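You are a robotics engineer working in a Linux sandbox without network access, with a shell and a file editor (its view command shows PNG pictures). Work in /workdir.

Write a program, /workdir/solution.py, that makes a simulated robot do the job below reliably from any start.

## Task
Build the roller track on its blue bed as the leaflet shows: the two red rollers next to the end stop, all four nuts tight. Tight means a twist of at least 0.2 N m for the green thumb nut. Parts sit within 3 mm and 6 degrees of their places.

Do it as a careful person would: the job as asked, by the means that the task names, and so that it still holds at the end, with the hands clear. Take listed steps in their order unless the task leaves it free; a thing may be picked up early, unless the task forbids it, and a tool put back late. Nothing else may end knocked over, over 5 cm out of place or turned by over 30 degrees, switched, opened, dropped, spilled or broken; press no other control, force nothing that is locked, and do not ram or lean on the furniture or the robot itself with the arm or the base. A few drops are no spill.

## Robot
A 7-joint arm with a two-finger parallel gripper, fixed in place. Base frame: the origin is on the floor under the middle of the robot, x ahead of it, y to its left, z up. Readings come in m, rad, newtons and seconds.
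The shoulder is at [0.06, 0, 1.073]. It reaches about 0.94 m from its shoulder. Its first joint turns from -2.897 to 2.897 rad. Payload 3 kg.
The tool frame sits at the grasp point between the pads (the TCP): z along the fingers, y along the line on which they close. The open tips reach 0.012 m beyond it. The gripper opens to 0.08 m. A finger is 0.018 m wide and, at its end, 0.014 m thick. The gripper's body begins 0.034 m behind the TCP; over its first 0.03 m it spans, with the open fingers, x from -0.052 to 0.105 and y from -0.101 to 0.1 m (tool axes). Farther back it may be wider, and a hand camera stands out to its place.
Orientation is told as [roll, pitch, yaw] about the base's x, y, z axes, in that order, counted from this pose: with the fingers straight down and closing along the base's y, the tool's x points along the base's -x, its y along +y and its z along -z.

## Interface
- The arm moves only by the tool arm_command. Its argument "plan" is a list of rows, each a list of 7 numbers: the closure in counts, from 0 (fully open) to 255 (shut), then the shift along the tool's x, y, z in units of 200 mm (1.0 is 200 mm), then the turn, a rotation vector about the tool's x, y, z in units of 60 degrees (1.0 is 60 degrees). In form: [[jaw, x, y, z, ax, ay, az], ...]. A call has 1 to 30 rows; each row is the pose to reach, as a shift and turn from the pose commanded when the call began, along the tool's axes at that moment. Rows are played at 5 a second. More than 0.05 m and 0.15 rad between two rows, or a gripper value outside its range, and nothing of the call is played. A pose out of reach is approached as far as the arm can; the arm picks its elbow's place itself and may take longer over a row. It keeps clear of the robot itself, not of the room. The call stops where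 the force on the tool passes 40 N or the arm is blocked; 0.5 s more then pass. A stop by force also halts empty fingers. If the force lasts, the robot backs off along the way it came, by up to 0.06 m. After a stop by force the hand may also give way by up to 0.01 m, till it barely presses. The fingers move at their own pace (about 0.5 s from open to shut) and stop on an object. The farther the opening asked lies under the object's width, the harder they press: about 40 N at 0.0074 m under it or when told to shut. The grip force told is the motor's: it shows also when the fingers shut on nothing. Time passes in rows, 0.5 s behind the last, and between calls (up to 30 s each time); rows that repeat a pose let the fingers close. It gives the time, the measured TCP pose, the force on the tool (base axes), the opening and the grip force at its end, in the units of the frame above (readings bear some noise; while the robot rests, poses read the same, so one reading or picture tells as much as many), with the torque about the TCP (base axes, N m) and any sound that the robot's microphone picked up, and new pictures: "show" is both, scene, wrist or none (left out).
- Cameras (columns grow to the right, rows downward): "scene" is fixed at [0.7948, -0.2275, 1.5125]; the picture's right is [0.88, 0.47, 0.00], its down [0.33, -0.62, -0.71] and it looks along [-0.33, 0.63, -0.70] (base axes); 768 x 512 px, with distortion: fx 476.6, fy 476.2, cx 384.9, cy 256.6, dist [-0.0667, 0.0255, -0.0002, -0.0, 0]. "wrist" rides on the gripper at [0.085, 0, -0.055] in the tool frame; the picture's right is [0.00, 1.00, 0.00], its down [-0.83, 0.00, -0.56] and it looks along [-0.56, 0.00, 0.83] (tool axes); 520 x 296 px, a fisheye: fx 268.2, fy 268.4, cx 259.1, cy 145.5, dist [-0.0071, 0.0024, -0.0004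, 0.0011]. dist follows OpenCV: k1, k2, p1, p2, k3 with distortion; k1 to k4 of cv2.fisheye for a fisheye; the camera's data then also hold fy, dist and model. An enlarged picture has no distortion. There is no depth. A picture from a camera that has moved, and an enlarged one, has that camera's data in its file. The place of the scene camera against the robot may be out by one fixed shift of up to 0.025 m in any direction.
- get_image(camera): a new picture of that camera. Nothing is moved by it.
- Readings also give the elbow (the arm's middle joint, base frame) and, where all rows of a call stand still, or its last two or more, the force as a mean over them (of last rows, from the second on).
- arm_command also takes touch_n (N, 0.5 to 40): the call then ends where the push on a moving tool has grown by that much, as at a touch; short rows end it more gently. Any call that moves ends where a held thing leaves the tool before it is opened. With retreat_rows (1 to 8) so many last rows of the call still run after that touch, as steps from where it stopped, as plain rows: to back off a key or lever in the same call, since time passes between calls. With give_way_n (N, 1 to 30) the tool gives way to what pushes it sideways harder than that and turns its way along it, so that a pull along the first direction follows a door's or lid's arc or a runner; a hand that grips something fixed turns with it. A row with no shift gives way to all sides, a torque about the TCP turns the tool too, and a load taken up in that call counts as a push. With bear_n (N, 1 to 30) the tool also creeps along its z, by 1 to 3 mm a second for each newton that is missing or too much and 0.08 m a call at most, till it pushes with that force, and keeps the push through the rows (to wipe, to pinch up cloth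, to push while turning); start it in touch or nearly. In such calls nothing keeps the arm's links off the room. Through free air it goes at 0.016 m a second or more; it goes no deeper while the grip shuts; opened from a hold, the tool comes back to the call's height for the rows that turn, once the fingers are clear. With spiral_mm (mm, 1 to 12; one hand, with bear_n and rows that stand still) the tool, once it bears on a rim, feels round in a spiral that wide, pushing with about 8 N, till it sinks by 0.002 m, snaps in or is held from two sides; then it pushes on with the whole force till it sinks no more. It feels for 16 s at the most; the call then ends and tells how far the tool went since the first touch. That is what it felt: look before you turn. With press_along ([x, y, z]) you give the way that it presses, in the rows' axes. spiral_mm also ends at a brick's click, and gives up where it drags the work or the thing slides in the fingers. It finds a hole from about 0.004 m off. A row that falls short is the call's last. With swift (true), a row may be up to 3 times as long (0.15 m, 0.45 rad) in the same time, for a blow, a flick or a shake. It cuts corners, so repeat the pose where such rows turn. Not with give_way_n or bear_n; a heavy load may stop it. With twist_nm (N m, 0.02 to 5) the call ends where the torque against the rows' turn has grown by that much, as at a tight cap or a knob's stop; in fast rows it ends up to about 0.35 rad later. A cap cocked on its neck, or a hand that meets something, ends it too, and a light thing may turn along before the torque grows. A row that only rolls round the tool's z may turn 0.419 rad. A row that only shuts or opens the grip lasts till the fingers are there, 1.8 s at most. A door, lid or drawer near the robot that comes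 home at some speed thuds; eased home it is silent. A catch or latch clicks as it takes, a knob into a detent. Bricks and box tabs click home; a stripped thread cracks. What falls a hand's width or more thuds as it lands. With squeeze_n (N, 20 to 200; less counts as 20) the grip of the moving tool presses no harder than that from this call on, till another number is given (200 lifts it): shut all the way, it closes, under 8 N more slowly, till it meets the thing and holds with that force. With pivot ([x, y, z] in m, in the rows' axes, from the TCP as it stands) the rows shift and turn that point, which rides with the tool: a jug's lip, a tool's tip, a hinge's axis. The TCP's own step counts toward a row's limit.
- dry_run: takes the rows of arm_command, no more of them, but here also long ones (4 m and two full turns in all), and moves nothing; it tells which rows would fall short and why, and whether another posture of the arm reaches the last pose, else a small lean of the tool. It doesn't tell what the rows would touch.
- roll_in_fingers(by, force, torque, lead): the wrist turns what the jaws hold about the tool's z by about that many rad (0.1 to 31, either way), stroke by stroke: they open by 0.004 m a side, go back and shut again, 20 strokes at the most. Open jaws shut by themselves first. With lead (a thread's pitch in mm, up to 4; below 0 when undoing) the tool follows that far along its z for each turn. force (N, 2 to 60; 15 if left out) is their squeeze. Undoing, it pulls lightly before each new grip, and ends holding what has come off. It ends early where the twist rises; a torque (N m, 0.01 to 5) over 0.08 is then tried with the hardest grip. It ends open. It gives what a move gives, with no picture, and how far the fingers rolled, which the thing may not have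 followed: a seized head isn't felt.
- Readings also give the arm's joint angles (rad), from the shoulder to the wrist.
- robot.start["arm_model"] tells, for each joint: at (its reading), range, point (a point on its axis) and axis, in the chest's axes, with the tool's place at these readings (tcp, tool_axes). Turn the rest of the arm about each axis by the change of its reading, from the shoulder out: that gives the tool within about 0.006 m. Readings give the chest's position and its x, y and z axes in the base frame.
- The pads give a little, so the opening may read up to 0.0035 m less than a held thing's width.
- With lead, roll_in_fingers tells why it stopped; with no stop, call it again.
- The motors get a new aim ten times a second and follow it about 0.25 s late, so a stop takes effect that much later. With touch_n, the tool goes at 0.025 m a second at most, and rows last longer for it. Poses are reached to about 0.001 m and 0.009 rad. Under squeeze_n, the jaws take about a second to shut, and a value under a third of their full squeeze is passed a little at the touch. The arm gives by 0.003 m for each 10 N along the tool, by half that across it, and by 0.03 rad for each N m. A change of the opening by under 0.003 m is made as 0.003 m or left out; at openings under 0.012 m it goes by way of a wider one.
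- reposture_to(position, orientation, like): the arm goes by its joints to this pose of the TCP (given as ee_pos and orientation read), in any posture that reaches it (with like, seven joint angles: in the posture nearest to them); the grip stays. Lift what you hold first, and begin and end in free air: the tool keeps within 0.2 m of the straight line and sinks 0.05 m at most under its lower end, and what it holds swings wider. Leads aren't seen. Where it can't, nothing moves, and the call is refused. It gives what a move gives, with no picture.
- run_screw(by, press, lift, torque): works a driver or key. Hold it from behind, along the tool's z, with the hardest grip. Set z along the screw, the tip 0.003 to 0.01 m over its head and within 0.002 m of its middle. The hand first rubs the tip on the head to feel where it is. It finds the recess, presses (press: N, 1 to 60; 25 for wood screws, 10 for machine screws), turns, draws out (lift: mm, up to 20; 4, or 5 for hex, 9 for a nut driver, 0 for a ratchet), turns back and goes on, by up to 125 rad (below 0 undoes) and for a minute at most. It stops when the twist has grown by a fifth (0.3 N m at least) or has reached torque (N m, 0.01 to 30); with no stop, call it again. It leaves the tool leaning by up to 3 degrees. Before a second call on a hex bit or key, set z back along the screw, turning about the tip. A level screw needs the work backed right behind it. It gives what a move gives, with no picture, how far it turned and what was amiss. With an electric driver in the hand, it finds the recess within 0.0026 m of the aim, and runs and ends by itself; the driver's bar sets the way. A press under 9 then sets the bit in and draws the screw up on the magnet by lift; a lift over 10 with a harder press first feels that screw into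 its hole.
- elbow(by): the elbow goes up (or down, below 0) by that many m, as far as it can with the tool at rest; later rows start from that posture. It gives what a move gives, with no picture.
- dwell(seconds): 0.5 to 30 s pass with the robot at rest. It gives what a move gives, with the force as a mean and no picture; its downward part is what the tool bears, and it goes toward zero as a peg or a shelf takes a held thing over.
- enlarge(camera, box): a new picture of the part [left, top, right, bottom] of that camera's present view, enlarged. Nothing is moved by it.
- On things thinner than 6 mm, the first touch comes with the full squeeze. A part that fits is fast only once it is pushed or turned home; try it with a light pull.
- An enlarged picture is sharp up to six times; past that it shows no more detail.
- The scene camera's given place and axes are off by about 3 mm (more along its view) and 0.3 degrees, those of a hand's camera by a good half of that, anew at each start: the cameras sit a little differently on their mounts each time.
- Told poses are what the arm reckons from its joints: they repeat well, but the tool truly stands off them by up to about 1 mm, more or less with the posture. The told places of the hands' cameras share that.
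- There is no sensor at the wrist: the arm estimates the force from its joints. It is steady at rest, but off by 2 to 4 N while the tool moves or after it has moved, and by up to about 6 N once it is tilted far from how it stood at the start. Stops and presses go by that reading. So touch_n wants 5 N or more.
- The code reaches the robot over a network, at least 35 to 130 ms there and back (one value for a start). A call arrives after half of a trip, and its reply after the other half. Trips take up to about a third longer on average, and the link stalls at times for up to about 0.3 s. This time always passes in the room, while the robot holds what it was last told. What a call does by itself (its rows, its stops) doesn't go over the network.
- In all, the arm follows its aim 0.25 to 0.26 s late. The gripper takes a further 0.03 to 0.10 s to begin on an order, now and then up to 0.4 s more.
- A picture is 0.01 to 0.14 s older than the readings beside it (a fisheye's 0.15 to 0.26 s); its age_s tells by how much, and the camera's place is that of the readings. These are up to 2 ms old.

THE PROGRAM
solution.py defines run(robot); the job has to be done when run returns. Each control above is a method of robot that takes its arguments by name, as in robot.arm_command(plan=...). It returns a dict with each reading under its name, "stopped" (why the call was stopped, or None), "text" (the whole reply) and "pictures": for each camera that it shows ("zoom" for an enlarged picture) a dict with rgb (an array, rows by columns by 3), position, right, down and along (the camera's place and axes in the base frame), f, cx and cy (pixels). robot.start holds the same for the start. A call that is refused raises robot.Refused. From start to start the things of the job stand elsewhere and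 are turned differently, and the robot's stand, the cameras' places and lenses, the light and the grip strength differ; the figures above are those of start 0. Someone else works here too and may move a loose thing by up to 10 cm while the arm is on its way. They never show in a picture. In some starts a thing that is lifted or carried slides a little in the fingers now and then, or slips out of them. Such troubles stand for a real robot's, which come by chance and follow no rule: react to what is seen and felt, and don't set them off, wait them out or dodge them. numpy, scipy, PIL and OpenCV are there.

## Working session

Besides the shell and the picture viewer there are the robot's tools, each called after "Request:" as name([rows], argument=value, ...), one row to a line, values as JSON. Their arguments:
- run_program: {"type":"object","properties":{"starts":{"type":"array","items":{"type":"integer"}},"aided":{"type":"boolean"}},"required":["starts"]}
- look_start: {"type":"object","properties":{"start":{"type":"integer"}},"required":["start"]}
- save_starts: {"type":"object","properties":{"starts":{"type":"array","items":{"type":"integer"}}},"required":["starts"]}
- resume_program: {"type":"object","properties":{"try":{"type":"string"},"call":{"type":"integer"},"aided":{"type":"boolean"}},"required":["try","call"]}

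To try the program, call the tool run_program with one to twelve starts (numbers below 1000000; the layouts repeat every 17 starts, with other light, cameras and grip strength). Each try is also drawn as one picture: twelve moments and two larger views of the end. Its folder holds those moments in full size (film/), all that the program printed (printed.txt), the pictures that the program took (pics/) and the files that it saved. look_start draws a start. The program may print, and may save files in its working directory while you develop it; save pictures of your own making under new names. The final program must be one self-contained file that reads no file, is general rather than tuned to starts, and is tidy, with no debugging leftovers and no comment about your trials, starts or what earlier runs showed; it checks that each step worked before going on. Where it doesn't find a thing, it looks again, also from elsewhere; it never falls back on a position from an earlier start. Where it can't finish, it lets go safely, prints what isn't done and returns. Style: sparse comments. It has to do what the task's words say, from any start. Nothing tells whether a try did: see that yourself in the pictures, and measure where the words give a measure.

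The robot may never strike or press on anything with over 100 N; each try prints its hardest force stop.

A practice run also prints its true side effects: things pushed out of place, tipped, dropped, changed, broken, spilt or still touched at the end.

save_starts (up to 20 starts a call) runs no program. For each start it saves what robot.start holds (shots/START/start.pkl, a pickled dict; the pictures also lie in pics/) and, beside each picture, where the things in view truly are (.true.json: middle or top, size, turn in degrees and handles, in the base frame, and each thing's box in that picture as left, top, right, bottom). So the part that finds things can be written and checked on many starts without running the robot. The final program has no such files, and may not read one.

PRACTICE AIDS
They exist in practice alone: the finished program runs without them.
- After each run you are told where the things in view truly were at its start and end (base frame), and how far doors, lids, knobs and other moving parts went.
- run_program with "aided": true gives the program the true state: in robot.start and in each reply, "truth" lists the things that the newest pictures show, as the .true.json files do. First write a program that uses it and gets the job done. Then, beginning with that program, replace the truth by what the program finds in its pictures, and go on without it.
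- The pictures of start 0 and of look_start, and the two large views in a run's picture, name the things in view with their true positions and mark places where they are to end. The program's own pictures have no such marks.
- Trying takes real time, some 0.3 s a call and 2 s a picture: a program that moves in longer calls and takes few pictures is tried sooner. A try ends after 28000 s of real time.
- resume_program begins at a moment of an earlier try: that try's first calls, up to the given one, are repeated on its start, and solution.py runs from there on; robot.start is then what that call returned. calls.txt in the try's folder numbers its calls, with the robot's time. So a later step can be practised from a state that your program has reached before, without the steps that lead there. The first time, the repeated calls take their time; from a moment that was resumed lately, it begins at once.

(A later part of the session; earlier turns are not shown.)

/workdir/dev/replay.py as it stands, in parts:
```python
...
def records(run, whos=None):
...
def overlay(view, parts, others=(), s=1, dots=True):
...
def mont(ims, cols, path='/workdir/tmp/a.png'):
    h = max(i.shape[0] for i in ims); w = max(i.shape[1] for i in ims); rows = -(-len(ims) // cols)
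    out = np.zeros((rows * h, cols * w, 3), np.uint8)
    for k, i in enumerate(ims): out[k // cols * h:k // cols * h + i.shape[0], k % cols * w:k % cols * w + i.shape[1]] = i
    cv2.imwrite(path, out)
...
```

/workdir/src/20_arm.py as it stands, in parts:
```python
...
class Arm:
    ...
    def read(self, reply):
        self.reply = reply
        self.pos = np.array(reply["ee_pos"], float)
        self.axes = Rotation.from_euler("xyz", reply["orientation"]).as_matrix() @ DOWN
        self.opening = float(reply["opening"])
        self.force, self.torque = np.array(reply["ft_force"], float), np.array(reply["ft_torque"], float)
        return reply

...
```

Request:
run_program(starts=[391,392,394,395,396,397,399,401,402,403,404,407], aided=true)

```text
start 391: the program ran to its end; ended at 2099 s after 1104 calls; force stops 2, the hardest at 40 N; side effects: none; picture: runs/023_start391/film.png
truly, at the start (base frame, m): track bed middle [0.519, 0.534, 0.783], turned -52.0 degrees; steel roller middle [0.166, 0.627, 0.764], turned -131.0 degrees; steel roller middle [0.351, 0.837, 0.764], turned -131.0 degrees; steel roller middle [0.24, 0.711, 0.764], turned -131.0 degrees; steel roller middle [0.277, 0.753, 0.764], turned -131.0 degrees; red brake roller middle [0.203, 0.669, 0.764], turned -131.0 degrees; red brake roller middle [0.314, 0.795, 0.764], turned -131.0 degrees; keeper bar middle [0.342, 0.365, 0.753], turned -50.0 degrees; yellow guide rail middle [0.396, 0.409, 0.756], turned -50.0 degrees; keeper bar middle [0.369, 0.387, 0.753], turned -50.0 degrees; yellow guide rail middle [0.424, 0.432, 0.756], turned -50.0 degrees; short spacer middle [0.571, 0.161, 0.749], turned 46.0 degrees; short spacer middle [0.783, 0.141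, 0.749], turned 177.0 degrees; short spacer middle [0.526, 0.165, 0.749], turned 42.0 degrees; short spacer middle [0.797, 0.445, 0.749], turned -49.0 degrees; end stop middle [0.636, 0.228, 0.77], turned 33.0 degrees
truly, at the end (base frame, m): track bed middle [0.52, 0.534, 0.783], turned -52.0 degrees; steel roller middle [0.438, 0.637, 0.773], turned 128.0 degrees; steel roller middle [0.524, 0.53, 0.773], turned 128.0 degrees; steel roller middle [0.467, 0.601, 0.773], turned 128.0 degrees; steel roller middle [0.496, 0.566, 0.773], turned 128.0 degrees; red brake roller middle [0.581, 0.457, 0.773], turned 128.0 degrees; red brake roller middle [0.552, 0.493, 0.773], turned 128.0 degrees; keeper bar middle [0.563, 0.589, 0.781], turned -52.0 degrees; yellow guide rail middle [0.563, 0.588, 0.808], turned -52.0 degrees; keeper bar middle [0.456, 0.504, 0.781], turned -52.0 degrees; yellow guide rail middle [0.456, 0.505, 0.808], turned -52.0 degrees; short spacer middle [0.474, 0.7, 0.793], turned -48.0 degrees; short spacer middle [0.544, 0.393, 0.793], turned -145.0 degrees; short spacer middle [0.369, 0.616, 0.793], turned 81.0 degrees; short spacer middle [0.651, 0.477, 0.793], turned -147.0 degrees; end stop middle [0.617, 0.411, 0.778], turned 128.0 degrees
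Setback: the part slipped out of the fingers.
The track is built.

start 392: the program ran to its end; ended at 1615 s after 649 calls; force stops 0; side effects: none; picture: runs/023_start392/film.png
truly, at the start (base frame, m): track bed middle [0.481, 0.545, 0.783], turned -42.0 degrees; steel roller middle [0.117, 0.6, 0.764], turned -134.0 degrees; steel roller middle [0.311, 0.802, 0.764], turned -134.0 degrees; steel roller middle [0.195, 0.681, 0.764], turned -134.0 degrees; steel roller middle [0.234, 0.721, 0.764], turned -134.0 degrees; red brake roller middle [0.156, 0.64, 0.764], turned -134.0 degrees; red brake roller middle [0.273, 0.761, 0.764], turned -134.0 degrees; keeper bar middle [0.319, 0.399, 0.753], turned -44.0 degrees; yellow guide rail middle [0.367, 0.45, 0.756], turned -44.0 degrees; keeper bar middle [0.343, 0.424, 0.753], turned -44.0 degrees; yellow guide rail middle [0.392, 0.476, 0.756], turned -44.0 degrees; short spacer middle [0.675, 0.191, 0.749], turned 76.0 degrees; short spacer middle [0.76, 0.371, 0.749], turned 67.0 degrees; short spacer middle [0.628, 0.291, 0.749], turned 110.0 degrees; short spacer middle [0.779, 0.114, 0.749], turned -143.0 degrees; end stop middle [0.544, 0.181, 0.77], turned -6.0 degrees
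truly, at the end (base frame, m): track bed middle [0.481, 0.545, 0.783], turned -42.0 degrees; steel roller middle [0.384, 0.635, 0.773], turned 138.0 degrees; steel roller middle [0.486, 0.541, 0.773], turned -42.0 degrees; steel roller middle [0.418, 0.604, 0.773], turned 138.0 degrees; steel roller middle [0.451, 0.571, 0.773], turned -42.0 degrees; red brake roller middle [0.519, 0.51, 0.773], turned -43.0 degrees; red brake roller middle [0.553, 0.478, 0.773], turned -42.0 degrees; keeper bar middle [0.515, 0.607, 0.781], turned -43.0 degrees; yellow guide rail middle [0.367, 0.45, 0.756], turned -44.0 degrees; keeper bar middle [0.423, 0.506, 0.781], turned -42.0 degrees; yellow guide rail middle [0.392, 0.476, 0.756], turned -44.0 degrees; short spacer middle [0.64, 0.347, 0.746], turned 68.0 degrees; short spacer middle [0.528, 0.41, 0.793], turned 55.0 degrees; short spacer middle [0.318, 0.602, 0.793], turned 143.0 degrees; short spacer middle [0.41, 0.702, 0.793], turned -80.0 degrees; end stop middle [0.544, 0.181, 0.77], turned -6.0 degrees
Setback: the part slipped out of the fingers.
Setback: no spacer can be taken.
Setback: no spacer can be taken.
Setback: no spacer can be taken.
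Setback: no spacer can be taken.
Setback: no spacer can be taken.
Setback: no spacer can be taken.
Setback: no spacer can be taken.
Setback: no spacer can be taken.
Setback: no spacer can be taken.
Setback: no spacer can be taken.
Setback: no spacer can be taken.
Setback: no spacer can be taken.
Not done: 1 x spacer, 2 x guide rail, 4 x thumb nut, 1 x end stop

start 394: the program ran to its end; ended at 2396 s after 1075 calls; force stops 0; side effects: none; picture: runs/023_start394/film.png
truly, at the start (base frame, m): track bed middle [0.435, 0.502, 0.783], turned -44.0 degrees; steel roller middle [0.099, 0.65, 0.764], turned -134.0 degrees; steel roller middle [0.294, 0.851, 0.764], turned -134.0 degrees; steel roller middle [0.177, 0.731, 0.764], turned -134.0 degrees; steel roller middle [0.216, 0.771, 0.764], turned -134.0 degrees; red brake roller middle [0.138, 0.69, 0.764], turned -134.0 degrees; red brake roller middle [0.255, 0.811, 0.764], turned -134.0 degrees; keeper bar middle [0.266, 0.34, 0.753], turned -46.0 degrees; yellow guide rail middle [0.316, 0.389, 0.756], turned -46.0 degrees; keeper bar middle [0.291, 0.364, 0.753], turned -46.0 degrees; yellow guide rail middle [0.217, 0.61, 0.746], turned 41.0 degrees; short spacer middle [0.443, 0.152, 0.749], turned -6.0 degrees; short spacer middle [0.564, 0.549, 0.749], turned 66.0 degrees; short spacer middle [0.56, 0.329, 0.749], turned -154.0 degrees; short spacer middle [0.48, 0.126, 0.749], turned 20.0 degrees; end stop middle [0.612, 0.175, 0.77], turned -144.0 degrees
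truly, at the end (base frame, m): track bed middle [0.435, 0.502, 0.783], turned -44.0 degrees; steel roller middle [0.34, 0.594, 0.773], turned 136.0 degrees; steel roller middle [0.44, 0.499, 0.773], turned 136.0 degrees; steel roller middle [0.372, 0.561, 0.773], turned -44.0 degrees; steel roller middle [0.406, 0.53, 0.773], turned 136.0 degrees; red brake roller middle [0.506, 0.434, 0.773], turned 136.0 degrees; red brake roller middle [0.473, 0.466, 0.773], turned -44.0 degrees; keeper bar middle [0.47, 0.562, 0.781], turned -44.0 degrees; yellow guide rail middle [0.327, 0.399, 0.757], turned -48.0 degrees; keeper bar middle [0.376, 0.464, 0.781], turned -44.0 degrees; yellow guide rail middle [0.47, 0.564, 0.808], turned -44.0 degrees; short spacer middle [0.273, 0.563, 0.793], turned 40.0 degrees; short spacer middle [0.573, 0.465, 0.793], turned 68.0 degrees; short spacer middle [0.479, 0.367, 0.793], turned -154.0 degrees; short spacer middle [0.367, 0.661, 0.793], turned 67.0 degrees; end stop middle [0.505, 0.253, 0.751], turned -36.0 degrees
Setback: the part slipped out of the fingers.
Setback: no guide rail can be taken.
Setback: no guide rail was found.
Setback: no guide rail can be taken.
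Setback: no guide rail can be taken.
Setback: the part slipped out of the fingers.
Setback: the part slipped out of the fingers.
Setback: no guide rail was found.
Setback: no guide rail was found.
Setback: the end stop is not where it was seen.
Setback: the part slipped out of the fingers.
Setback: the part slipped out of the fingers.
Setback: no guide rail was found.
Not done: 1 x guide rail, 4 x thumb nut, 1 x end stop

start 395: the program ran to its end; ended at 2322 s after 1246 calls; force stops 0; side effects: none; picture: runs/023_start395/film.png
truly, at the start (base frame, m): track bed middle [0.791, 0.085, 0.783], turned -102.0 degrees; steel roller middle [0.55, 0.384, 0.764], turned -179.0 degrees; steel roller middle [0.83, 0.387, 0.764], turned -179.0 degrees; steel roller middle [0.662, 0.385, 0.764], turned -179.0 degrees; steel roller middle [0.718, 0.386, 0.764], turned -179.0 degrees; red brake roller middle [0.606, 0.385, 0.764], turned -179.0 degrees; red brake roller middle [0.774, 0.386, 0.764], turned -179.0 degrees; keeper bar middle [0.539, 0.063, 0.753], turned -87.0 degrees; yellow guide rail middle [0.609, 0.066, 0.756], turned -87.0 degrees; keeper bar middle [0.574, 0.064, 0.753], turned -87.0 degrees; yellow guide rail middle [0.645, 0.068, 0.756], turned -87.0 degrees; short spacer middle [0.819, -0.411, 0.749], turned 152.0 degrees; short spacer middle [0.623, -0.329, 0.749], turned 99.0 degrees; short spacer middle [0.553, -0.26, 0.749], turned 179.0 degrees; short spacer middle [0.638, -0.253, 0.749], turned -18.0 degrees; end stop middle [0.796, -0.333, 0.77], turned 6.0 degrees
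truly, at the end (base frame, m): track bed middle [0.79, 0.086, 0.783], turned -102.0 degrees; steel roller middle [0.818, 0.215, 0.773], turned -102.0 degrees; steel roller middle [0.79, 0.079, 0.773], turned 78.0 degrees; steel roller middle [0.808, 0.17, 0.773], turned -102.0 degrees; steel roller middle [0.799, 0.124, 0.773], turned 79.0 degrees; red brake roller middle [0.771, -0.011, 0.773], turned 79.0 degrees; red brake roller middle [0.781, 0.035, 0.773], turned 78.0 degrees; keeper bar middle [0.86, 0.088, 0.781], turned -102.0 degrees; yellow guide rail middle [0.86, 0.087, 0.808], turned -102.0 degrees; keeper bar middle [0.727, 0.116, 0.781], turned -101.0 degrees; yellow guide rail middle [0.728, 0.116, 0.808], turned -102.0 degrees; short spacer middle [0.832, -0.052, 0.793], turned 79.0 degrees; short spacer middle [0.699, -0.024, 0.793], turned 132.0 degrees; short spacer middle [0.889, 0.227, 0.793], turned 27.0 degrees; end stop middle [0.759, -0.068, 0.778], turned 78.0 degrees; green thumb nut middle [0.889, 0.227, 0.821], turned 23.0 degrees
Setback: the fingers could not take the spacer.
The track is built.

start 396: the program ran to its end; ended at 1775 s after 908 calls; force stops 0; side effects: none; picture: runs/023_start396/film.png
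truly, at the start (base frame, m): track bed middle [0.538, 0.473, 0.783], turned -45.0 degrees; steel roller middle [0.175, 0.608, 0.764], turned -141.0 degrees; steel roller middle [0.394, 0.783, 0.764], turned -141.0 degrees; steel roller middle [0.263, 0.678, 0.764], turned -141.0 degrees; steel roller middle [0.306, 0.713, 0.764], turned -141.0 degrees; red brake roller middle [0.219, 0.643, 0.764], turned -141.0 degrees; red brake roller middle [0.35, 0.748, 0.764], turned -141.0 degrees; keeper bar middle [0.37, 0.335, 0.753], turned -42.0 degrees; yellow guide rail middle [0.417, 0.387, 0.756], turned -42.0 degrees; keeper bar middle [0.393, 0.361, 0.753], turned -42.0 degrees; yellow guide rail middle [0.332, 0.569, 0.746], turned 48.0 degrees; short spacer middle [0.683, 0.042, 0.749], turned 19.0 degrees; short spacer middle [0.561, 0.275, 0.749], turned 127.0 degrees; short spacer middle [0.507, 0.219, 0.749], turned 54.0 degrees; short spacer middle [0.538, 0.143, 0.749], turned 142.0 degrees; end stop middle [0.832, 0.178, 0.77], turned 94.0 degrees
truly, at the end (base frame, m): track bed middle [0.539, 0.472, 0.783], turned -45.0 degrees; steel roller middle [0.446, 0.566, 0.773], turned 135.0 degrees; steel roller middle [0.544, 0.468, 0.773], turned 135.0 degrees; steel roller middle [0.478, 0.533, 0.773], turned -45.0 degrees; steel roller middle [0.51, 0.501, 0.773], turned 135.0 degrees; red brake roller middle [0.575, 0.435, 0.773], turned 135.0 degrees; red brake roller middle [0.609, 0.403, 0.773], turned 135.0 degrees; keeper bar middle [0.575, 0.532, 0.781], turned -45.0 degrees; yellow guide rail middle [0.479, 0.437, 0.808], turned -45.0 degrees; keeper bar middle [0.479, 0.435, 0.781], turned -45.0 degrees; yellow guide rail middle [0.575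, 0.532, 0.808], turned -45.0 degrees; short spacer middle [0.675, 0.432, 0.793], turned 35.0 degrees; short spacer middle [0.579, 0.335, 0.793], turned 142.0 degrees; end stop middle [0.649, 0.361, 0.778], turned 135.0 degrees; green thumb nut middle [0.378, 0.537, 0.821], turned -131.0 degrees; green thumb nut middle [0.579, 0.335, 0.821], turned 13.0 degrees
The track is built.

start 397: the program ran to its end; ended at 1511 s after 606 calls; force stops 0; side effects: none; picture: runs/023_start397/film.png
truly, at the start (base frame, m): track bed middle [0.554, 0.535, 0.783], turned -41.0 degrees; steel roller middle [0.194, 0.586, 0.764], turned -125.0 degrees; steel roller middle [0.356, 0.814, 0.764], turned -125.0 degrees; steel roller middle [0.259, 0.677, 0.764], turned -125.0 degrees; steel roller middle [0.291, 0.723, 0.764], turned -125.0 degrees; red brake roller middle [0.226, 0.632, 0.764], turned -125.0 degrees; red brake roller middle [0.324, 0.768, 0.764], turned -125.0 degrees; keeper bar middle [0.385, 0.379, 0.753], turned -42.0 degrees; yellow guide rail middle [0.432, 0.431, 0.756], turned -42.0 degrees; keeper bar middle [0.409, 0.405, 0.753], turned -42.0 degrees; yellow guide rail middle [0.457, 0.458, 0.756], turned -42.0 degrees; short spacer middle [0.733, 0.368, 0.749], turned 126.0 degrees; short spacer middle [0.543, 0.276, 0.749], turned 171.0 degrees; short spacer middle [0.832, 0.217, 0.749], turned 83.0 degrees; short spacer middle [0.548, 0.199, 0.749], turned -174.0 degrees; end stop middle [0.669, 0.181, 0.77], turned -157.0 degrees
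truly, at the end (base frame, m): track bed middle [0.554, 0.535, 0.783], turned -41.0 degrees; steel roller middle [0.456, 0.623, 0.773], turned 139.0 degrees; steel roller middle [0.559, 0.532, 0.773], turned 139.0 degrees; steel roller middle [0.49, 0.593, 0.773], turned 139.0 degrees; steel roller middle [0.524, 0.562, 0.773], turned 139.0 degrees; red brake roller middle [0.628, 0.47, 0.773], turned 139.0 degrees; red brake roller middle [0.593, 0.501, 0.773], turned 139.0 degrees; keeper bar middle [0.587, 0.597, 0.784], turned -41.0 degrees; yellow guide rail middle [0.432, 0.431, 0.756], turned -42.0 degrees; keeper bar middle [0.409, 0.405, 0.753], turned -42.0 degrees; yellow guide rail middle [0.457, 0.458, 0.756], turned -42.0 degrees; short spacer middle [0.733, 0.368, 0.749], turned 126.0 degrees; short spacer middle [0.543, 0.276, 0.749], turned 171.0 degrees; short spacer middle [0.832, 0.217, 0.749], turned 83.0 degrees; short spacer middle [0.548, 0.199, 0.749], turned -174.0 degrees; end stop middle [0.669, 0.181, 0.77], turned -157.0 degrees
Setback: the keeper bar does not sit in its place.
Setback: there is no place to look from.
Setback: there is no place to look from.
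Setback: there is no place to look from.
Setback: there is no place to look from.
Setback: there is no place to look from.
Setback: there is no place to look from.
Setback: there is no place to look from.
Setback: there is no place to look from.
Setback: there is no place to look from.
Setback: there is no place to look from.
Setback: there is no place to look from.
Setback: there is no place to look from.
Not done: 2 x keeper bar, 4 x spacer, 2 x guide rail, 4 x thumb nut, 1 x end stop

start 399: the program ran to its end; ended at 1865 s after 1006 calls; force stops 0; side effects: none; picture: runs/023_start399/film.png
truly, at the start (base frame, m): track bed middle [0.533, 0.407, 0.783], turned -46.0 degrees; steel roller middle [0.196, 0.495, 0.764], turned -126.0 degrees; steel roller middle [0.361, 0.721, 0.764], turned -126.0 degrees; steel roller middle [0.262, 0.585, 0.764], turned -126.0 degrees; steel roller middle [0.295, 0.63, 0.764], turned -126.0 degrees; red brake roller middle [0.229, 0.54, 0.764], turned -126.0 degrees; red brake roller middle [0.328, 0.675, 0.764], turned -126.0 degrees; keeper bar middle [0.392, 0.243, 0.753], turned -43.0 degrees; yellow guide rail middle [0.441, 0.294, 0.756], turned -43.0 degrees; keeper bar middle [0.417, 0.269, 0.753], turned -43.0 degrees; yellow guide rail middle [0.465, 0.321, 0.756], turned -43.0 degrees; short spacer middle [0.819, -0.027, 0.749], turned 70.0 degrees; short spacer middle [0.434, 0.151, 0.749], turned -139.0 degrees; short spacer middle [0.705, 0.393, 0.749], turned -51.0 degrees; short spacer middle [0.536, 0.085, 0.749], turned 51.0 degrees; end stop middle [0.632, 0.064, 0.77], turned -52.0 degrees
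truly, at the end (base frame, m): track bed middle [0.533, 0.407, 0.783], turned -46.0 degrees; steel roller middle [0.442, 0.502, 0.773], turned 134.0 degrees; steel roller middle [0.537, 0.402, 0.773], turned -46.0 degrees; steel roller middle [0.473, 0.469, 0.773], turned -46.0 degrees; steel roller middle [0.506, 0.435, 0.773], turned 134.0 degrees; red brake roller middle [0.568, 0.369, 0.773], turned -46.0 degrees; red brake roller middle [0.601, 0.336, 0.773], turned 134.0 degrees; keeper bar middle [0.571, 0.466, 0.781], turned -46.0 degrees; yellow guide rail middle [0.472, 0.371, 0.808], turned -46.0 degrees; keeper bar middle [0.472, 0.371, 0.781], turned -46.0 degrees; yellow guide rail middle [0.57, 0.465, 0.808], turned -46.0 degrees; short spacer middle [0.669, 0.363, 0.793], turned 99.0 degrees; short spacer middle [0.374, 0.474, 0.793], turned -85.0 degrees; short spacer middle [0.57, 0.268, 0.793], turned -113.0 degrees; short spacer middle [0.472, 0.568, 0.793], turned 124.0 degrees; end stop middle [0.64, 0.293, 0.778], turned -46.0 degrees
The track is built.

start 401: the program ran to its end; ended at 1777 s after 916 calls; force stops 0; side effects: none; picture: runs/023_start401/film.png
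truly, at the start (base frame, m): track bed middle [0.438, 0.438, 0.783], turned -45.0 degrees; steel roller middle [0.121, 0.538, 0.764], turned -132.0 degrees; steel roller middle [0.308, 0.747, 0.764], turned -132.0 degrees; steel roller middle [0.196, 0.621, 0.764], turned -132.0 degrees; steel roller middle [0.233, 0.663, 0.764], turned -132.0 degrees; red brake roller middle [0.158, 0.58, 0.764], turned -132.0 degrees; red brake roller middle [0.27, 0.705, 0.764], turned -132.0 degrees; keeper bar middle [0.238, 0.301, 0.753], turned -47.0 degrees; yellow guide rail middle [0.288, 0.349, 0.756], turned -47.0 degrees; keeper bar middle [0.263, 0.325, 0.753], turned -47.0 degrees; yellow guide rail middle [0.366, 0.353, 0.747], turned -46.0 degrees; short spacer middle [0.683, 0.056, 0.749], turned -107.0 degrees; short spacer middle [0.546, 0.127, 0.749], turned -65.0 degrees; short spacer middle [0.549, 0.009, 0.749], turned 173.0 degrees; short spacer middle [0.829, 0.184, 0.749], turned 144.0 degrees; end stop middle [0.703, 0.003, 0.77], turned -54.0 degrees
truly, at the end (base frame, m): track bed middle [0.438, 0.438, 0.783], turned -46.0 degrees; steel roller middle [0.347, 0.533, 0.773], turned 134.0 degrees; steel roller middle [0.443, 0.435, 0.773], turned 134.0 degrees; steel roller middle [0.379, 0.5, 0.773], turned 134.0 degrees; steel roller middle [0.411, 0.467, 0.773], turned 134.0 degrees; red brake roller middle [0.475, 0.401, 0.773], turned 134.0 degrees; red brake roller middle [0.507, 0.368, 0.773], turned 134.0 degrees; keeper bar middle [0.475, 0.498, 0.781], turned -46.0 degrees; yellow guide rail middle [0.378, 0.401, 0.808], turned -46.0 degrees; keeper bar middle [0.378, 0.401, 0.781], turned -46.0 degrees; yellow guide rail middle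 [0.476, 0.498, 0.808], turned -46.0 degrees; short spacer middle [0.478, 0.301, 0.793], turned -76.0 degrees; short spacer middle [0.376, 0.599, 0.793], turned -21.0 degrees; short spacer middle [0.279, 0.504, 0.793], turned -127.0 degrees; short spacer middle [0.575, 0.396, 0.793], turned 172.0 degrees; end stop middle [0.548, 0.326, 0.778], turned -46.0 degrees
The track is built.

start 402: the program ran to its end; ended at 1953 s after 1019 calls; force stops 0; side effects: none; picture: runs/023_start402/film.png
truly, at the start (base frame, m): track bed middle [0.545, 0.508, 0.783], turned -38.0 degrees; steel roller middle [0.158, 0.548, 0.764], turned -134.0 degrees; steel roller middle [0.351, 0.75, 0.764], turned -134.0 degrees; steel roller middle [0.235, 0.629, 0.764], turned -134.0 degrees; steel roller middle [0.274, 0.669, 0.764], turned -134.0 degrees; red brake roller middle [0.196, 0.588, 0.764], turned -134.0 degrees; red brake roller middle [0.312, 0.71, 0.764], turned -134.0 degrees; keeper bar middle [0.433, 0.277, 0.753], turned -43.0 degrees; yellow guide rail middle [0.481, 0.328, 0.756], turned -43.0 degrees; keeper bar middle [0.457, 0.303, 0.753], turned -43.0 degrees; yellow guide rail middle [0.506, 0.354, 0.756], turned -43.0 degrees; short spacer middle [0.648, 0.085, 0.749], turned -97.0 degrees; short spacer middle [0.843, 0.188, 0.749], turned -101.0 degrees; short spacer middle [0.622, 0.287, 0.749], turned -51.0 degrees; short spacer middle [0.862, 0.296, 0.749], turned 105.0 degrees; end stop middle [0.76, 0.046, 0.77], turned 162.0 degrees
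truly, at the end (base frame, m): track bed middle [0.545, 0.507, 0.783], turned -38.0 degrees; steel roller middle [0.441, 0.589, 0.773], turned 142.0 degrees; steel roller middle [0.55, 0.505, 0.773], turned 142.0 degrees; steel roller middle [0.478, 0.561, 0.773], turned 142.0 degrees; steel roller middle [0.514, 0.532, 0.773], turned 142.0 degrees; red brake roller middle [0.586, 0.476, 0.773], turned 142.0 degrees; red brake roller middle [0.623, 0.447, 0.773], turned 142.0 degrees; keeper bar middle [0.575, 0.571, 0.781], turned -38.0 degrees; yellow guide rail middle [0.575, 0.571, 0.808], turned -38.0 degrees; keeper bar middle [0.49, 0.465, 0.781], turned -38.0 degrees; yellow guide rail middle [0.49, 0.463, 0.808], turned -38.0 degrees; short spacer middle [0.379, 0.552, 0.793], turned -43.0 degrees; short spacer middle [0.686, 0.484, 0.793], turned -46.0 degrees; short spacer middle [0.602, 0.376, 0.793], turned 156.0 degrees; end stop middle [0.667, 0.411, 0.778], turned 142.0 degrees; green thumb nut middle [0.602, 0.376, 0.821], turned -174.0 degrees
Setback: the fingers could not take the spacer.
Setback: the fingers did not get round the nut.
Setback: the fingers could not take the end stop.
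The track is built.

start 403: the program ran to its end; ended at 1832 s after 934 calls; force stops 0; side effects: none; picture: runs/023_start403/film.png
truly, at the start (base frame, m): track bed middle [0.403, 0.449, 0.783], turned -39.0 degrees; steel roller middle [0.101, 0.61, 0.764], turned -135.0 degrees; steel roller middle [0.297, 0.81, 0.764], turned -135.0 degrees; steel roller middle [0.179, 0.69, 0.764], turned -135.0 degrees; steel roller middle [0.219, 0.73, 0.764], turned -135.0 degrees; red brake roller middle [0.14, 0.65, 0.764], turned -135.0 degrees; red brake roller middle [0.258, 0.77, 0.764], turned -135.0 degrees; keeper bar middle [0.243, 0.267, 0.753], turned -42.0 degrees; yellow guide rail middle [0.289, 0.319, 0.756], turned -42.0 degrees; keeper bar middle [0.266, 0.293, 0.753], turned -42.0 degrees; yellow guide rail middle [0.313, 0.346, 0.756], turned -42.0 degrees; short spacer middle [0.589, -0.032, 0.749], turned 118.0 degrees; short spacer middle [0.766, 0.178, 0.749], turned -12.0 degrees; short spacer middle [0.72, 0.067, 0.749], turned -1.0 degrees; short spacer middle [0.5, 0.217, 0.749], turned -146.0 degrees; end stop middle [0.626, 0.075, 0.77], turned -92.0 degrees
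truly, at the end (base frame, m): track bed middle [0.403, 0.449, 0.783], turned -39.0 degrees; steel roller middle [0.301, 0.532, 0.773], turned 142.0 degrees; steel roller middle [0.408, 0.445, 0.773], turned 141.0 degrees; steel roller middle [0.336, 0.503, 0.773], turned 141.0 degrees; steel roller middle [0.372, 0.473, 0.773], turned -39.0 degrees; red brake roller middle [0.444, 0.416, 0.773], turned 141.0 degrees; red brake roller middle [0.481, 0.388, 0.773], turned 141.0 degrees; keeper bar middle [0.433, 0.513, 0.781], turned -39.0 degrees; yellow guide rail middle [0.433, 0.512, 0.808], turned -39.0 degrees; keeper bar middle [0.347, 0.406, 0.781], turned -39.0 degrees; yellow guide rail middle [0.348, 0.406, 0.808], turned -39.0 degrees; short spacer middle [0.322, 0.601, 0.793], turned 112.0 degrees; short spacer middle [0.543, 0.424, 0.793], turned 28.0 degrees; short spacer middle [0.458, 0.317, 0.793], turned 20.0 degrees; short spacer middle [0.237, 0.495, 0.793], turned -78.0 degrees; end stop middle [0.526, 0.351, 0.778], turned -38.0 degrees
Setback: the fingers could not take the spacer.
The track is built.

start 404: the program ran to its end; ended at 1943 s after 999 calls; force stops 0; side effects: none; picture: runs/023_start404/film.png
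truly, at the start (base frame, m): track bed middle [0.395, 0.513, 0.783], turned 141.0 degrees; steel roller middle [0.021, 0.571, 0.764], turned -130.0 degrees; steel roller middle [0.201, 0.785, 0.764], turned -130.0 degrees; steel roller middle [0.093, 0.657, 0.764], turned -130.0 degrees; steel roller middle [0.129, 0.7, 0.764], turned -130.0 degrees; red brake roller middle [0.057, 0.614, 0.764], turned -130.0 degrees; red brake roller middle [0.165, 0.742, 0.764], turned -130.0 degrees; keeper bar middle [0.217, 0.351, 0.753], turned -45.0 degrees; yellow guide rail middle [0.267, 0.4, 0.756], turned -45.0 degrees; keeper bar middle [0.242, 0.375, 0.753], turned -45.0 degrees; yellow guide rail middle [0.381, 0.34, 0.754], turned -51.0 degrees; short spacer middle [0.369, 0.214, 0.749], turned 14.0 degrees; short spacer middle [0.727, 0.417, 0.749], turned -21.0 degrees; short spacer middle [0.636, 0.345, 0.749], turned 4.0 degrees; short spacer middle [0.693, 0.382, 0.749], turned 176.0 degrees; end stop middle [0.526, 0.131, 0.77], turned -16.0 degrees
truly, at the end (base frame, m): track bed middle [0.395, 0.513, 0.783], turned 141.0 degrees; steel roller middle [0.498, 0.431, 0.773], turned 141.0 degrees; steel roller middle [0.39, 0.518, 0.773], turned 141.0 degrees; steel roller middle [0.462, 0.459, 0.773], turned 141.0 degrees; steel roller middle [0.426, 0.489, 0.773], turned 141.0 degrees; red brake roller middle [0.354, 0.546, 0.773], turned 142.0 degrees; red brake roller middle [0.318, 0.575, 0.773], turned 141.0 degrees; keeper bar middle [0.451, 0.556, 0.781], turned -39.0 degrees; yellow guide rail middle [0.45, 0.557, 0.808], turned -39.0 degrees; keeper bar middle [0.365, 0.449, 0.781], turned -39.0 degrees; yellow guide rail middle [0.365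, 0.45, 0.808], turned -39.0 degrees; short spacer middle [0.561, 0.467, 0.793], turned 14.0 degrees; short spacer middle [0.254, 0.539, 0.793], turned 28.0 degrees; short spacer middle [0.476, 0.362, 0.793], turned 9.0 degrees; short spacer middle [0.34, 0.645, 0.793], turned -149.0 degrees; end stop middle [0.272, 0.611, 0.778], turned -39.0 degrees
Setback: the part slipped out of the fingers.
The track is built.

start 407: the program ran to its end; ended at 1616 s after 658 calls; force stops 0; side effects: none; picture: runs/023_start407/film.png
truly, at the start (base frame, m): track bed middle [0.443, 0.551, 0.783], turned -43.0 degrees; steel roller middle [0.075, 0.643, 0.764], turned -139.0 degrees; steel roller middle [0.287, 0.827, 0.764], turned -139.0 degrees; steel roller middle [0.16, 0.717, 0.764], turned -139.0 degrees; steel roller middle [0.202, 0.753, 0.764], turned -139.0 degrees; red brake roller middle [0.117, 0.68, 0.764], turned -139.0 degrees; red brake roller middle [0.244, 0.79, 0.764], turned -139.0 degrees; keeper bar middle [0.258, 0.368, 0.753], turned -45.0 degrees; yellow guide rail middle [0.308, 0.418, 0.756], turned -45.0 degrees; keeper bar middle [0.283, 0.393, 0.753], turned -45.0 degrees; yellow guide rail middle [0.391, 0.394, 0.755], turned 131.0 degrees; short spacer middle [0.447, 0.199, 0.749], turned 160.0 degrees; short spacer middle [0.591, 0.392, 0.749], turned -173.0 degrees; short spacer middle [0.631, 0.312, 0.749], turned -28.0 degrees; short spacer middle [0.563, 0.215, 0.749], turned -151.0 degrees; end stop middle [0.641, 0.208, 0.77], turned 148.0 degrees
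truly, at the end (base frame, m): track bed middle [0.442, 0.551, 0.783], turned -43.0 degrees; steel roller middle [0.347, 0.643, 0.773], turned 137.0 degrees; steel roller middle [0.447, 0.547, 0.773], turned -43.0 degrees; steel roller middle [0.38, 0.61, 0.773], turned 137.0 degrees; steel roller middle [0.413, 0.578, 0.773], turned -43.0 degrees; red brake roller middle [0.514, 0.483, 0.773], turned 137.0 degrees; red brake roller middle [0.48, 0.515, 0.773], turned -43.0 degrees; keeper bar middle [0.477, 0.613, 0.781], turned -43.0 degrees; yellow guide rail middle [0.308, 0.418, 0.756], turned -45.0 degrees; keeper bar middle [0.383, 0.513, 0.784], turned -43.0 degrees; yellow guide rail middle [0.391, 0.394, 0.755], turned 131.0 degrees; short spacer middle [0.28, 0.61, 0.796], turned -155.0 degrees; short spacer middle [0.591, 0.392, 0.749], turned -173.0 degrees; short spacer middle [0.631, 0.312, 0.749], turned -28.0 degrees; short spacer middle [0.563, 0.215, 0.749], turned -151.0 degrees; end stop middle [0.641, 0.208, 0.77], turned 148.0 degrees
Setback: the keeper bar does not sit in its place.
Setback: the spacer does not sit in its place.
Setback: there is no place to look from.
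Setback: there is no place to look from.
Setback: there is no place to look from.
Setback: there is no place to look from.
Setback: there is no place to look from.
Setback: there is no place to look from.
Setback: there is no place to look from.
Setback: there is no place to look from.
Setback: there is no place to look from.
Setback: there is no place to look from.
Setback: there is no place to look from.
Not done: 4 x spacer, 2 x guide rail, 4 x thumb nut, 1 x end stop
```

```bash
cd /workdir; for s in 397 407; do echo == $s; n=$(grep -n "TROUBLE" runs/023_start$s/log.txt | head -1 | cut -d: -f1); sed -n "$((n-9)),$((n+14))p" runs/023_start$s/log.txt | cut -c1-160; done; tail -qn1 runs/023*/log.txt
```

```text
== 397
[268]   inspect_grip keeper z108 q0.98 d(-0.0 0.1 0.5) r(0.0 0.1 -0.0) E(0.8 0.5 -0.8)
[270] lower True off(-0.2 -0.2 7.9) F(-0.7 -1.4 -2.3)
[282]   locate_bed bed z-0 q0.88 d(0.1 0.0 -0.1) r(0.0 0.1 0.1) E(-0.7 0.1 0.2)
[282]   is_filled keeper z44 q0.55 d(0.7 0.5 3.7) r(-0.0 0.3 0.1) E(-0.3 0.3 0.5)
[282]   is_filled keeper z44 q0.53 d(0.8 0.5 -1.3) r(0.0 0.4 0.2) E(-0.3 0.3 0.4)
[282]   is_filled keeper z45 q0.56 d(0.8 0.2 -10.5) r(-0.0 -0.3 -0.6) E(-0.2 -0.0 1.3)
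[282]   is_filled keeper z68 q0.40 d(0.4 0.2 2.6) r(-0.0 -0.2 0.4) E(-0.6 -0.1 24.4)
[282]   is_filled keeper z69 q0.38 d(-0.1 0.8 -7.3) r(0.0 0.1 1.0) E(-1.1 0.5 24.5)
[282]   is_filled keeper z83 q0.27 d(0.5 0.4 -2.3) r(0.0 6.7 -0.6) (586.7 597.4 823.5)
[282] TROUBLE the keeper bar does not sit in its place
[282] unload real1394
[301] take_stock bed(541.6 546.5 739.3) yaw-41.2 leaf(18 127 1) gu(457 458 755) gu(432 431 756) th(656 313 747) th(750 247 747) th(725 309 747) th(611 262 747) 
[301] fill keeper bar (0 68 41) real1685
[309]   locate_bed bed z0 q0.89 d(-0.1 -0.3 0.2) r(0.1 0.1 0.0) E(-0.8 0.1 0.5)
[309]   is_filled keeper z44 q0.75 d(0.2 0.6 2.9) r(-0.0 -0.0 0.1) E(-0.8 0.4 0.0)
[309] TROUBLE there is no place to look from
[309] unload real1732
[328] take_stock bed(541.5 546.4 739.7) yaw-41.3 leaf(18 127 0) gu(457 457 756) gu(433 431 756) th(655 313 747) th(750 247 747) th(725 309 747) th(611 262 747) 
[328] fill keeper bar (0 68 41) real1936
[336]   locate_bed bed z0 q0.89 d(-0.3 -0.2 0.3) r(0.1 0.1 0.0) E(-0.9 0.0 0.7)
[336]   is_filled keeper z44 q0.76 d(0.2 0.6 2.9) r(-0.0 -0.1 0.1) E(-0.9 0.3 0.2)
[336] TROUBLE there is no place to look from
[336] unload real1983
[355] take_stock bed(541.4 546.7 739.5) yaw-41.2 leaf(18 127 1) gu(457 458 755) gu(432 431 756) th(656 313 747) th(725 309 747) th(750 247 747) th(611 262 747) 
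== 407
[290]   examine keeper z7 q0.82 d(-0.0 -3.8 2.7) r(-0.0 0.4 -0.2) E(0.8 -4.7 -6.4)
[290]   examine keeper! z7 q0.55 d(-2.1 8.6 -0.4) r(-0.0 0.5 -0.3) E(-1.4 7.7 -5.5)
[300]   inspect_grip keeper z108 q0.98 d(-0.0 -0.2 -0.6) r(0.0 -0.1 0.0) E(0.2 -0.7 0.4)
[300] grip lean0 yaw1.3 held(-0.6 -0.2 4.0) op13.0 grip33
[304]   locate_bed bed z1 q0.89 d(-1.0 -0.1 -0.0) r(0.0 0.1 -0.0) E(-1.1 1.3 1.4)
[306]   inspect_grip keeper z109 q0.93 d(0.0 -0.3 0.5) r(0.0 -0.0 0.1) E(-0.3 -0.9 0.8)
[308] lower True off(-0.1 0.0 8.3) F(-0.3 -0.6 1.5)
[320]   locate_bed bed z1 q0.89 d(0.7 0.1 -0.1) r(0.0 0.1 -0.0) E(-0.4 1.3 1.3)
[320]   is_filled keeper z44 q0.68 d(-0.5 -0.6 1.9) r(-0.0 -0.5 -0.1) E(-0.4 0.8 -0.2)
[320] TROUBLE the keeper bar does not sit in its place
[320] unload real1277
[339] take_stock bed(430.6 563.9 740.8) yaw-43.5 leaf(140 147 -1) gu(308 420 756) gu(390 395 757) th(566 333 748) th(552 269 748) th(648 438 748) th(698 311 748
[339] fill keeper bar (0 -68 41) real1496
[347]   locate_bed bed z1 q0.87 d(0.5 -0.3 -0.1) r(0.0 0.0 0.2) E(-0.5 1.3 1.3)
[347]   is_filled keeper z44 q0.68 d(-0.3 -0.2 2.1) r(0.0 -0.1 0.4) E(-0.1 1.2 -0.1)
[355]   locate_bed bed z1 q0.92 d(-0.1 -0.1 -0.0) r(0.0 0.1 -0.0) E(-0.6 1.1 1.4)
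[355]   is_filled keeper z43 q0.67 d(-0.2 0.3 1.0) r(0.0 0.2 0.1) E(-0.2 1.6 -1.1)
[355] unload real1554
[355] fill spacer (-142 -68 53) real1554
[357]   examine spacer z10 q1.00 d(0.1 -0.2 0.0) r(0.0 0.0 0.0) E(0.8 1.0 0.9)
[364]   inspect_grip spacer z110 q0.95 d(-0.0 -0.1 -0.1) r(-0.0 -0.1 0.0) E(0.4 -0.8 0.4)
[364] grip lean0 yaw0.8 held(0.4 -0.1 5.2) op13.1 grip32
[367]   locate_bed bed z1 q0.94 d(0.5 -0.2 -0.2) r(-0.0 -0.0 -0.1) E(-0.2 1.0 1.2)
[369]   inspect_grip spacer z110 q0.95 d(0.0 -0.1 -0.0) r(0.0 -0.0 0.0) E(0.3 -0.8 1.3)
[1104] END real4024
[649] END real3142
[1075] END real3543
[1246] END real4189
[908] END real3365
[606] END real3387
[1006] END real3683
[916] END real3373
[1019] END real3697
[934] END real3512
[999] END real3871
[658] END real3190
```

```bash
cd /workdir; cat > tmp/t12.py <<'EOF'
exec(open('/workdir/dev/replay.py').read())
ims = []
for run, call in (('023_start397', 282), ('023_start407', 320)):
    r = next(r for r in records(run, ('is_filled',)) if r['call'] == call)
    for v in r['views']:
        im = overlay(v, [r['res']], dots=False)
        ims.append(cv2.resize(im, (400, int(400 * im.shape[0] / im.shape[1]))))
mont([ims[i] for i in (0, 1, 3, 4, 6, 7, 9, 10)], 4)
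EOF
python3 tmp/t12.py; awk '$1>=269 && $1<=274' runs/023_start397/moves.txt | grep -v '^##' | cut -c1-170;  awk '$1>=307 && $1<=312' runs/023_start407/moves.txt | grep -v '^##' | cut -c1-170
```

```text
269 t568 arm_4 touch_n=6 p(586.3 597.1 842.6) o(0.0 0.1 138.5) F(-0.5 -1.3 -3.2) T(-0.07 -0.01 -0.03) op12.9/36  
270 t571 arm_12 touch_n=6 p(585.9 597.5 792.7) o(0.0 0.1 138.5) F(-0.7 -1.4 -2.3) T(0.06 -0.06 0.13) op12.9/36  
271 t572 arm_3 touch_n=8 p(586.7 598.2 792.3) o(0.1 0.1 138.8) F(-1.6 -3.6 -3.5) T(-0.03 0.08 0.19) op12.9/36  
272 t574 arm_3  p(586.9 598.5 792.7) o(0.1 0.1 138.8) F(0.5 -2.8 -2.4) T(0.25 -0.06 -0.16) op19.9/0  
273 t577 arm_14 touch_n=15 p(587.2 599.0 851.7) o(0.1 0.1 138.7) F(1.8 -1.2 -3.8) T(0.03 0.10 0.00) op19.9/0  
274 t579 arm_3  p(587.3 599.1 851.7) o(0.1 0.1 138.7) F(1.8 -1.3 -3.6) T(0.04 0.10 -0.01) op80.1/0  
307 t610 arm_4 touch_n=6 p(384.5 513.9 843.0) o(0.3 0.1 136.4) F(-0.9 -0.1 1.8) T(0.18 -0.13 -0.01) op13.0/33  
308 t613 arm_12 touch_n=6 p(383.9 513.8 793.7) o(0.3 0.1 136.4) F(-0.3 -0.6 1.5) T(0.13 -0.24 -0.05) op13.0/33  
309 t614 arm_3 touch_n=8 p(383.5 513.3 793.6) o(0.3 0.1 136.4) F(2.3 0.9 0.7) T(0.16 -0.04 0.04) op13.0/33  
310 t616 arm_3  p(382.9 512.2 793.5) o(0.1 0.2 136.4) F(-1.3 0.6 0.6) T(-0.09 -0.15 -0.05) op20.0/0  
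311 t619 arm_14 touch_n=15 p(383.2 512.3 852.7) o(0.1 0.3 136.4) F(-0.8 0.3 -1.1) T(-0.03 -0.16 0.01) op20.0/0  
312 t621 arm_3  p(383.2 512.3 852.7) o(0.1 0.2 136.4) F(-0.8 0.4 -1.2) T(-0.03 -0.16 0.02) op79.9/0  
```

View /workdir/tmp/a.png

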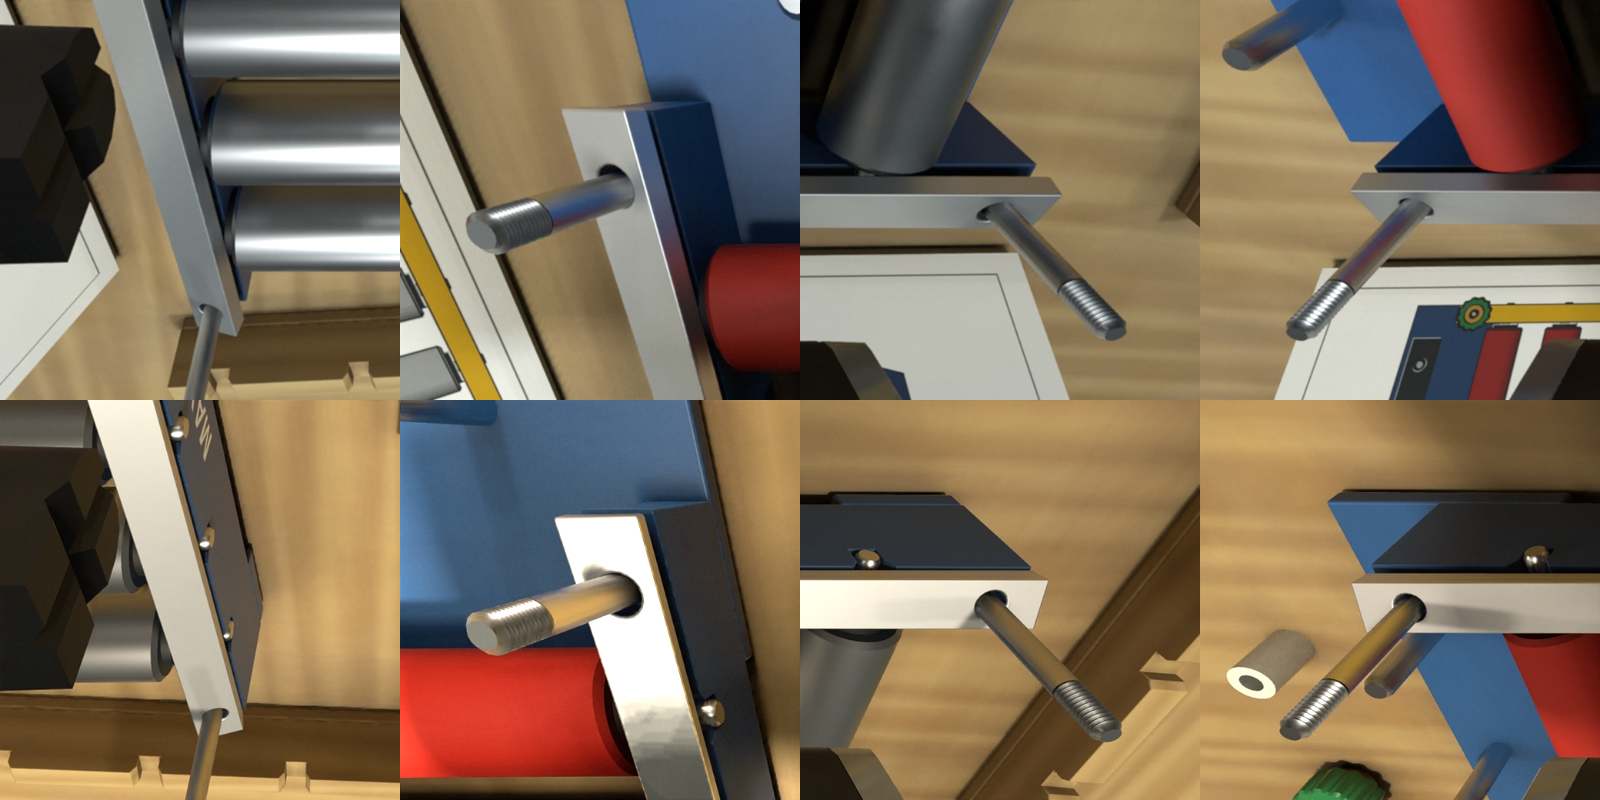

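```bash
cd /workdir; s=392; n=$(grep -n "TROUBLE" runs/023_start$s/log.txt | head -1 | cut -d: -f1); sed -n "$((n-5)),$((n+16))p" runs/023_start$s/log.txt | cut -c1-200; for s in 391 392 394 404; do echo == $s; grep -h -B2 "left the tool" runs/023_start$s/moves.txt | grep -v "^##\|^--" | cut -c1-150; done
```

```text
[323] fill spacer (-142 68 53) real1353
[325]   examine spacer z9 q1.00 d(0.0 -0.3 0.0) r(0.0 0.0 0.0) E(-0.0 -0.3 0.5)
[333]   inspect_grip spacer z110 q0.87 d(0.0 -0.1 0.3) r(-0.0 0.0 -0.0) E(-0.9 -0.5 0.6)
[333] grip lean0 yaw1.3 held(0.6 -0.1 4.4) op12.9 grip26
   ! [334] row 7: the held thing left the tool heard: thud
[334] TROUBLE the part slipped out of the fingers
[334] unload real1439
[353] take_stock bed(468.8 556.4 739.9) yaw-42.4 leaf(-34 153 0) gu(392 476 756) gu(367 450 756) th(679 307 748) th(628 388 748) th(596 336 748) th(666 424 748) en(543 181 770) sp(779 114 749) sp(760 
[353] fill spacer (-142 68 53) real1646
[359]   locate_bed bed z0 q0.95 d(0.7 0.6 -0.3) r(-0.0 -0.1 0.1) E(0.1 0.8 0.7)
[359]   is_filled spacer z46 q0.35 d(-1.3 1.7 -6.6) r(0.0 0.0 0.0) (410.6 704.4 786.4)
[359]   is_filled spacer z56 q0.49 d(-0.8 -6.0 -1.6) r(0.0 0.0 0.0) (405.8 698.4 796.4)
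[359]   is_filled spacer z66 q0.35 d(-1.8 4.5 -2.2) r(0.0 0.0 0.0) (412.1 706.8 805.8)
[359]   is_filled spacer z76 q0.44 d(5.7 0.6 -2.2) r(0.0 0.0 0.0) (415.0 698.9 815.9)
[359]   is_filled spacer z79 q0.43 d(5.7 0.5 -8.8) r(0.0 0.0 0.0) (415.0 698.9 819.2)
[359]   is_filled spacer z93 q0.20 d(-1.7 -3.0 -5.0) r(0.0 0.0 0.0) (407.1 701.2 833.0)
[362]   examine spacer z9 q0.43 d(1.4 0.0 0.0) r(0.0 0.0 0.0) E(0.6 -0.3 3.5)
[362]   examine spacer z7 q0.97 d(0.0 0.0 0.7) r(21.4 0.0 -0.0) E(-1.5 -0.2 -0.1)
[362]   examine spacer z7 q0.61 d(0.0 1.0 2.0) r(-23.3 0.0 0.0) E(-1.5 0.9 1.8)
[362]   examine spacer z7 q0.33 d(-0.0 1.1 -1.8) r(19.9 0.0 -0.0) E(-1.5 1.2 -2.5)
[362]   examine spacer z7 q0.98 d(-0.0 -0.5 -0.5) r(-23.3 0.0 0.0) E(-1.5 0.2 0.1)
[364]   examine spacer z9 q0.97 d(0.3 0.4 0.0) r(0.0 0.0 0.0) E(0.5 0.0 0.5)
== 391
350 t711 arm_21  p(601.9 371.9 885.5) o(-0.1 -9.2 42.2) F(-1.4 -1.1 0.1) T(0.09 -0.08 -0.04) op0.0/32 row 8: the held thing left the tool heard: thud,
== 392
334 t665 arm_21  p(634.1 393.1 878.9) o(0.0 0.2 106.8) F(-0.4 -1.3 -1.7) T(0.04 0.23 0.03) op0.0/20 row 7: the held thing left the tool heard: thud
== 394
459 t918 arm_7 touch_n=6 p(316.5 389.2 757.8) o(0.1 -0.4 133.7) F(-1.1 -0.1 -0.5) T(0.21 0.04 0.08) op19.9/0  
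460 t920 arm_3 squeeze_n=200 p(316.5 389.2 757.8) o(0.1 -0.4 133.7) F(-1.3 0.0 -0.2) T(0.26 0.09 0.11) op13.3/38  
461 t923 arm_21 touch_n=15 p(316.3 389.7 841.5) o(0.1 -0.4 133.7) F(-0.1 0.2 0.9) T(0.11 -0.08 -0.27) op0.0/30 row 17: the held thing left the tool 
829 t1780 arm_3 touch_n=15 p(498.8 168.4 896.1) o(0.1 -0.2 120.1) F(-2.0 1.1 -0.8) T(0.09 0.01 -0.14) op21.0/38  
830 t1783 arm_11  p(628.6 298.5 895.4) o(0.3 -0.8 166.4) F(-0.4 -0.2 0.6) T(0.19 0.10 0.03) op0.0/30 row 9: the held thing left the tool heard: thud
878 t1904 arm_6 touch_n=6 p(618.5 147.6 753.5) o(0.2 0.1 104.9) F(-1.6 -0.9 0.9) T(0.32 -0.25 0.17) op38.1/0  
879 t1905 arm_3 squeeze_n=200 p(618.5 147.6 753.5) o(0.2 0.1 104.9) F(-1.6 -0.8 1.0) T(0.31 -0.24 0.18) op25.5/38  
880 t1908 arm_22 touch_n=15 p(618.4 148.1 818.2) o(0.1 0.1 104.9) F(-2.3 0.3 0.6) T(0.22 -0.07 -0.17) op0.0/29 row 13: the held thing left the tool 
979 t2182 arm_8  p(598.9 57.6 851.9) o(-0.1 0.0 90.1) F(-0.6 1.0 0.1) T(0.07 0.23 -0.03) op25.5/38  
980 t2186 arm_19 touch_n=6 p(599.5 57.3 767.4) o(-0.1 0.0 90.1) F(-1.3 0.1 0.8) T(0.20 -0.13 0.00) op0.0/29 row 19: the held thing left the tool 
1056 t2365 arm_12  p(748.4 268.8 852.2) o(-0.2 -0.1 104.9) F(-1.0 0.9 0.4) T(0.19 -0.06 -0.06) op0.0/26 row 12: the held thing left the tool heard: th
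== 404
383 t802 arm_7 touch_n=6 p(726.2 415.8 755.0) o(0.1 -9.9 105.0) F(0.0 -0.2 0.2) T(-0.20 -0.17 0.01) op26.0/0  
384 t804 arm_3 squeeze_n=200 p(726.2 415.8 755.1) o(0.1 -9.9 105.0) F(-0.4 -0.2 0.3) T(-0.20 -0.21 0.01) op13.0/40  
385 t805 arm_22 touch_n=15 p(726.2 415.5 782.5) o(0.1 -10.0 105.0) F(-0.6 -0.1 -0.4) T(-0.29 -0.33 -0.08) op0.0/32 row 6: the held thing left the tool
```

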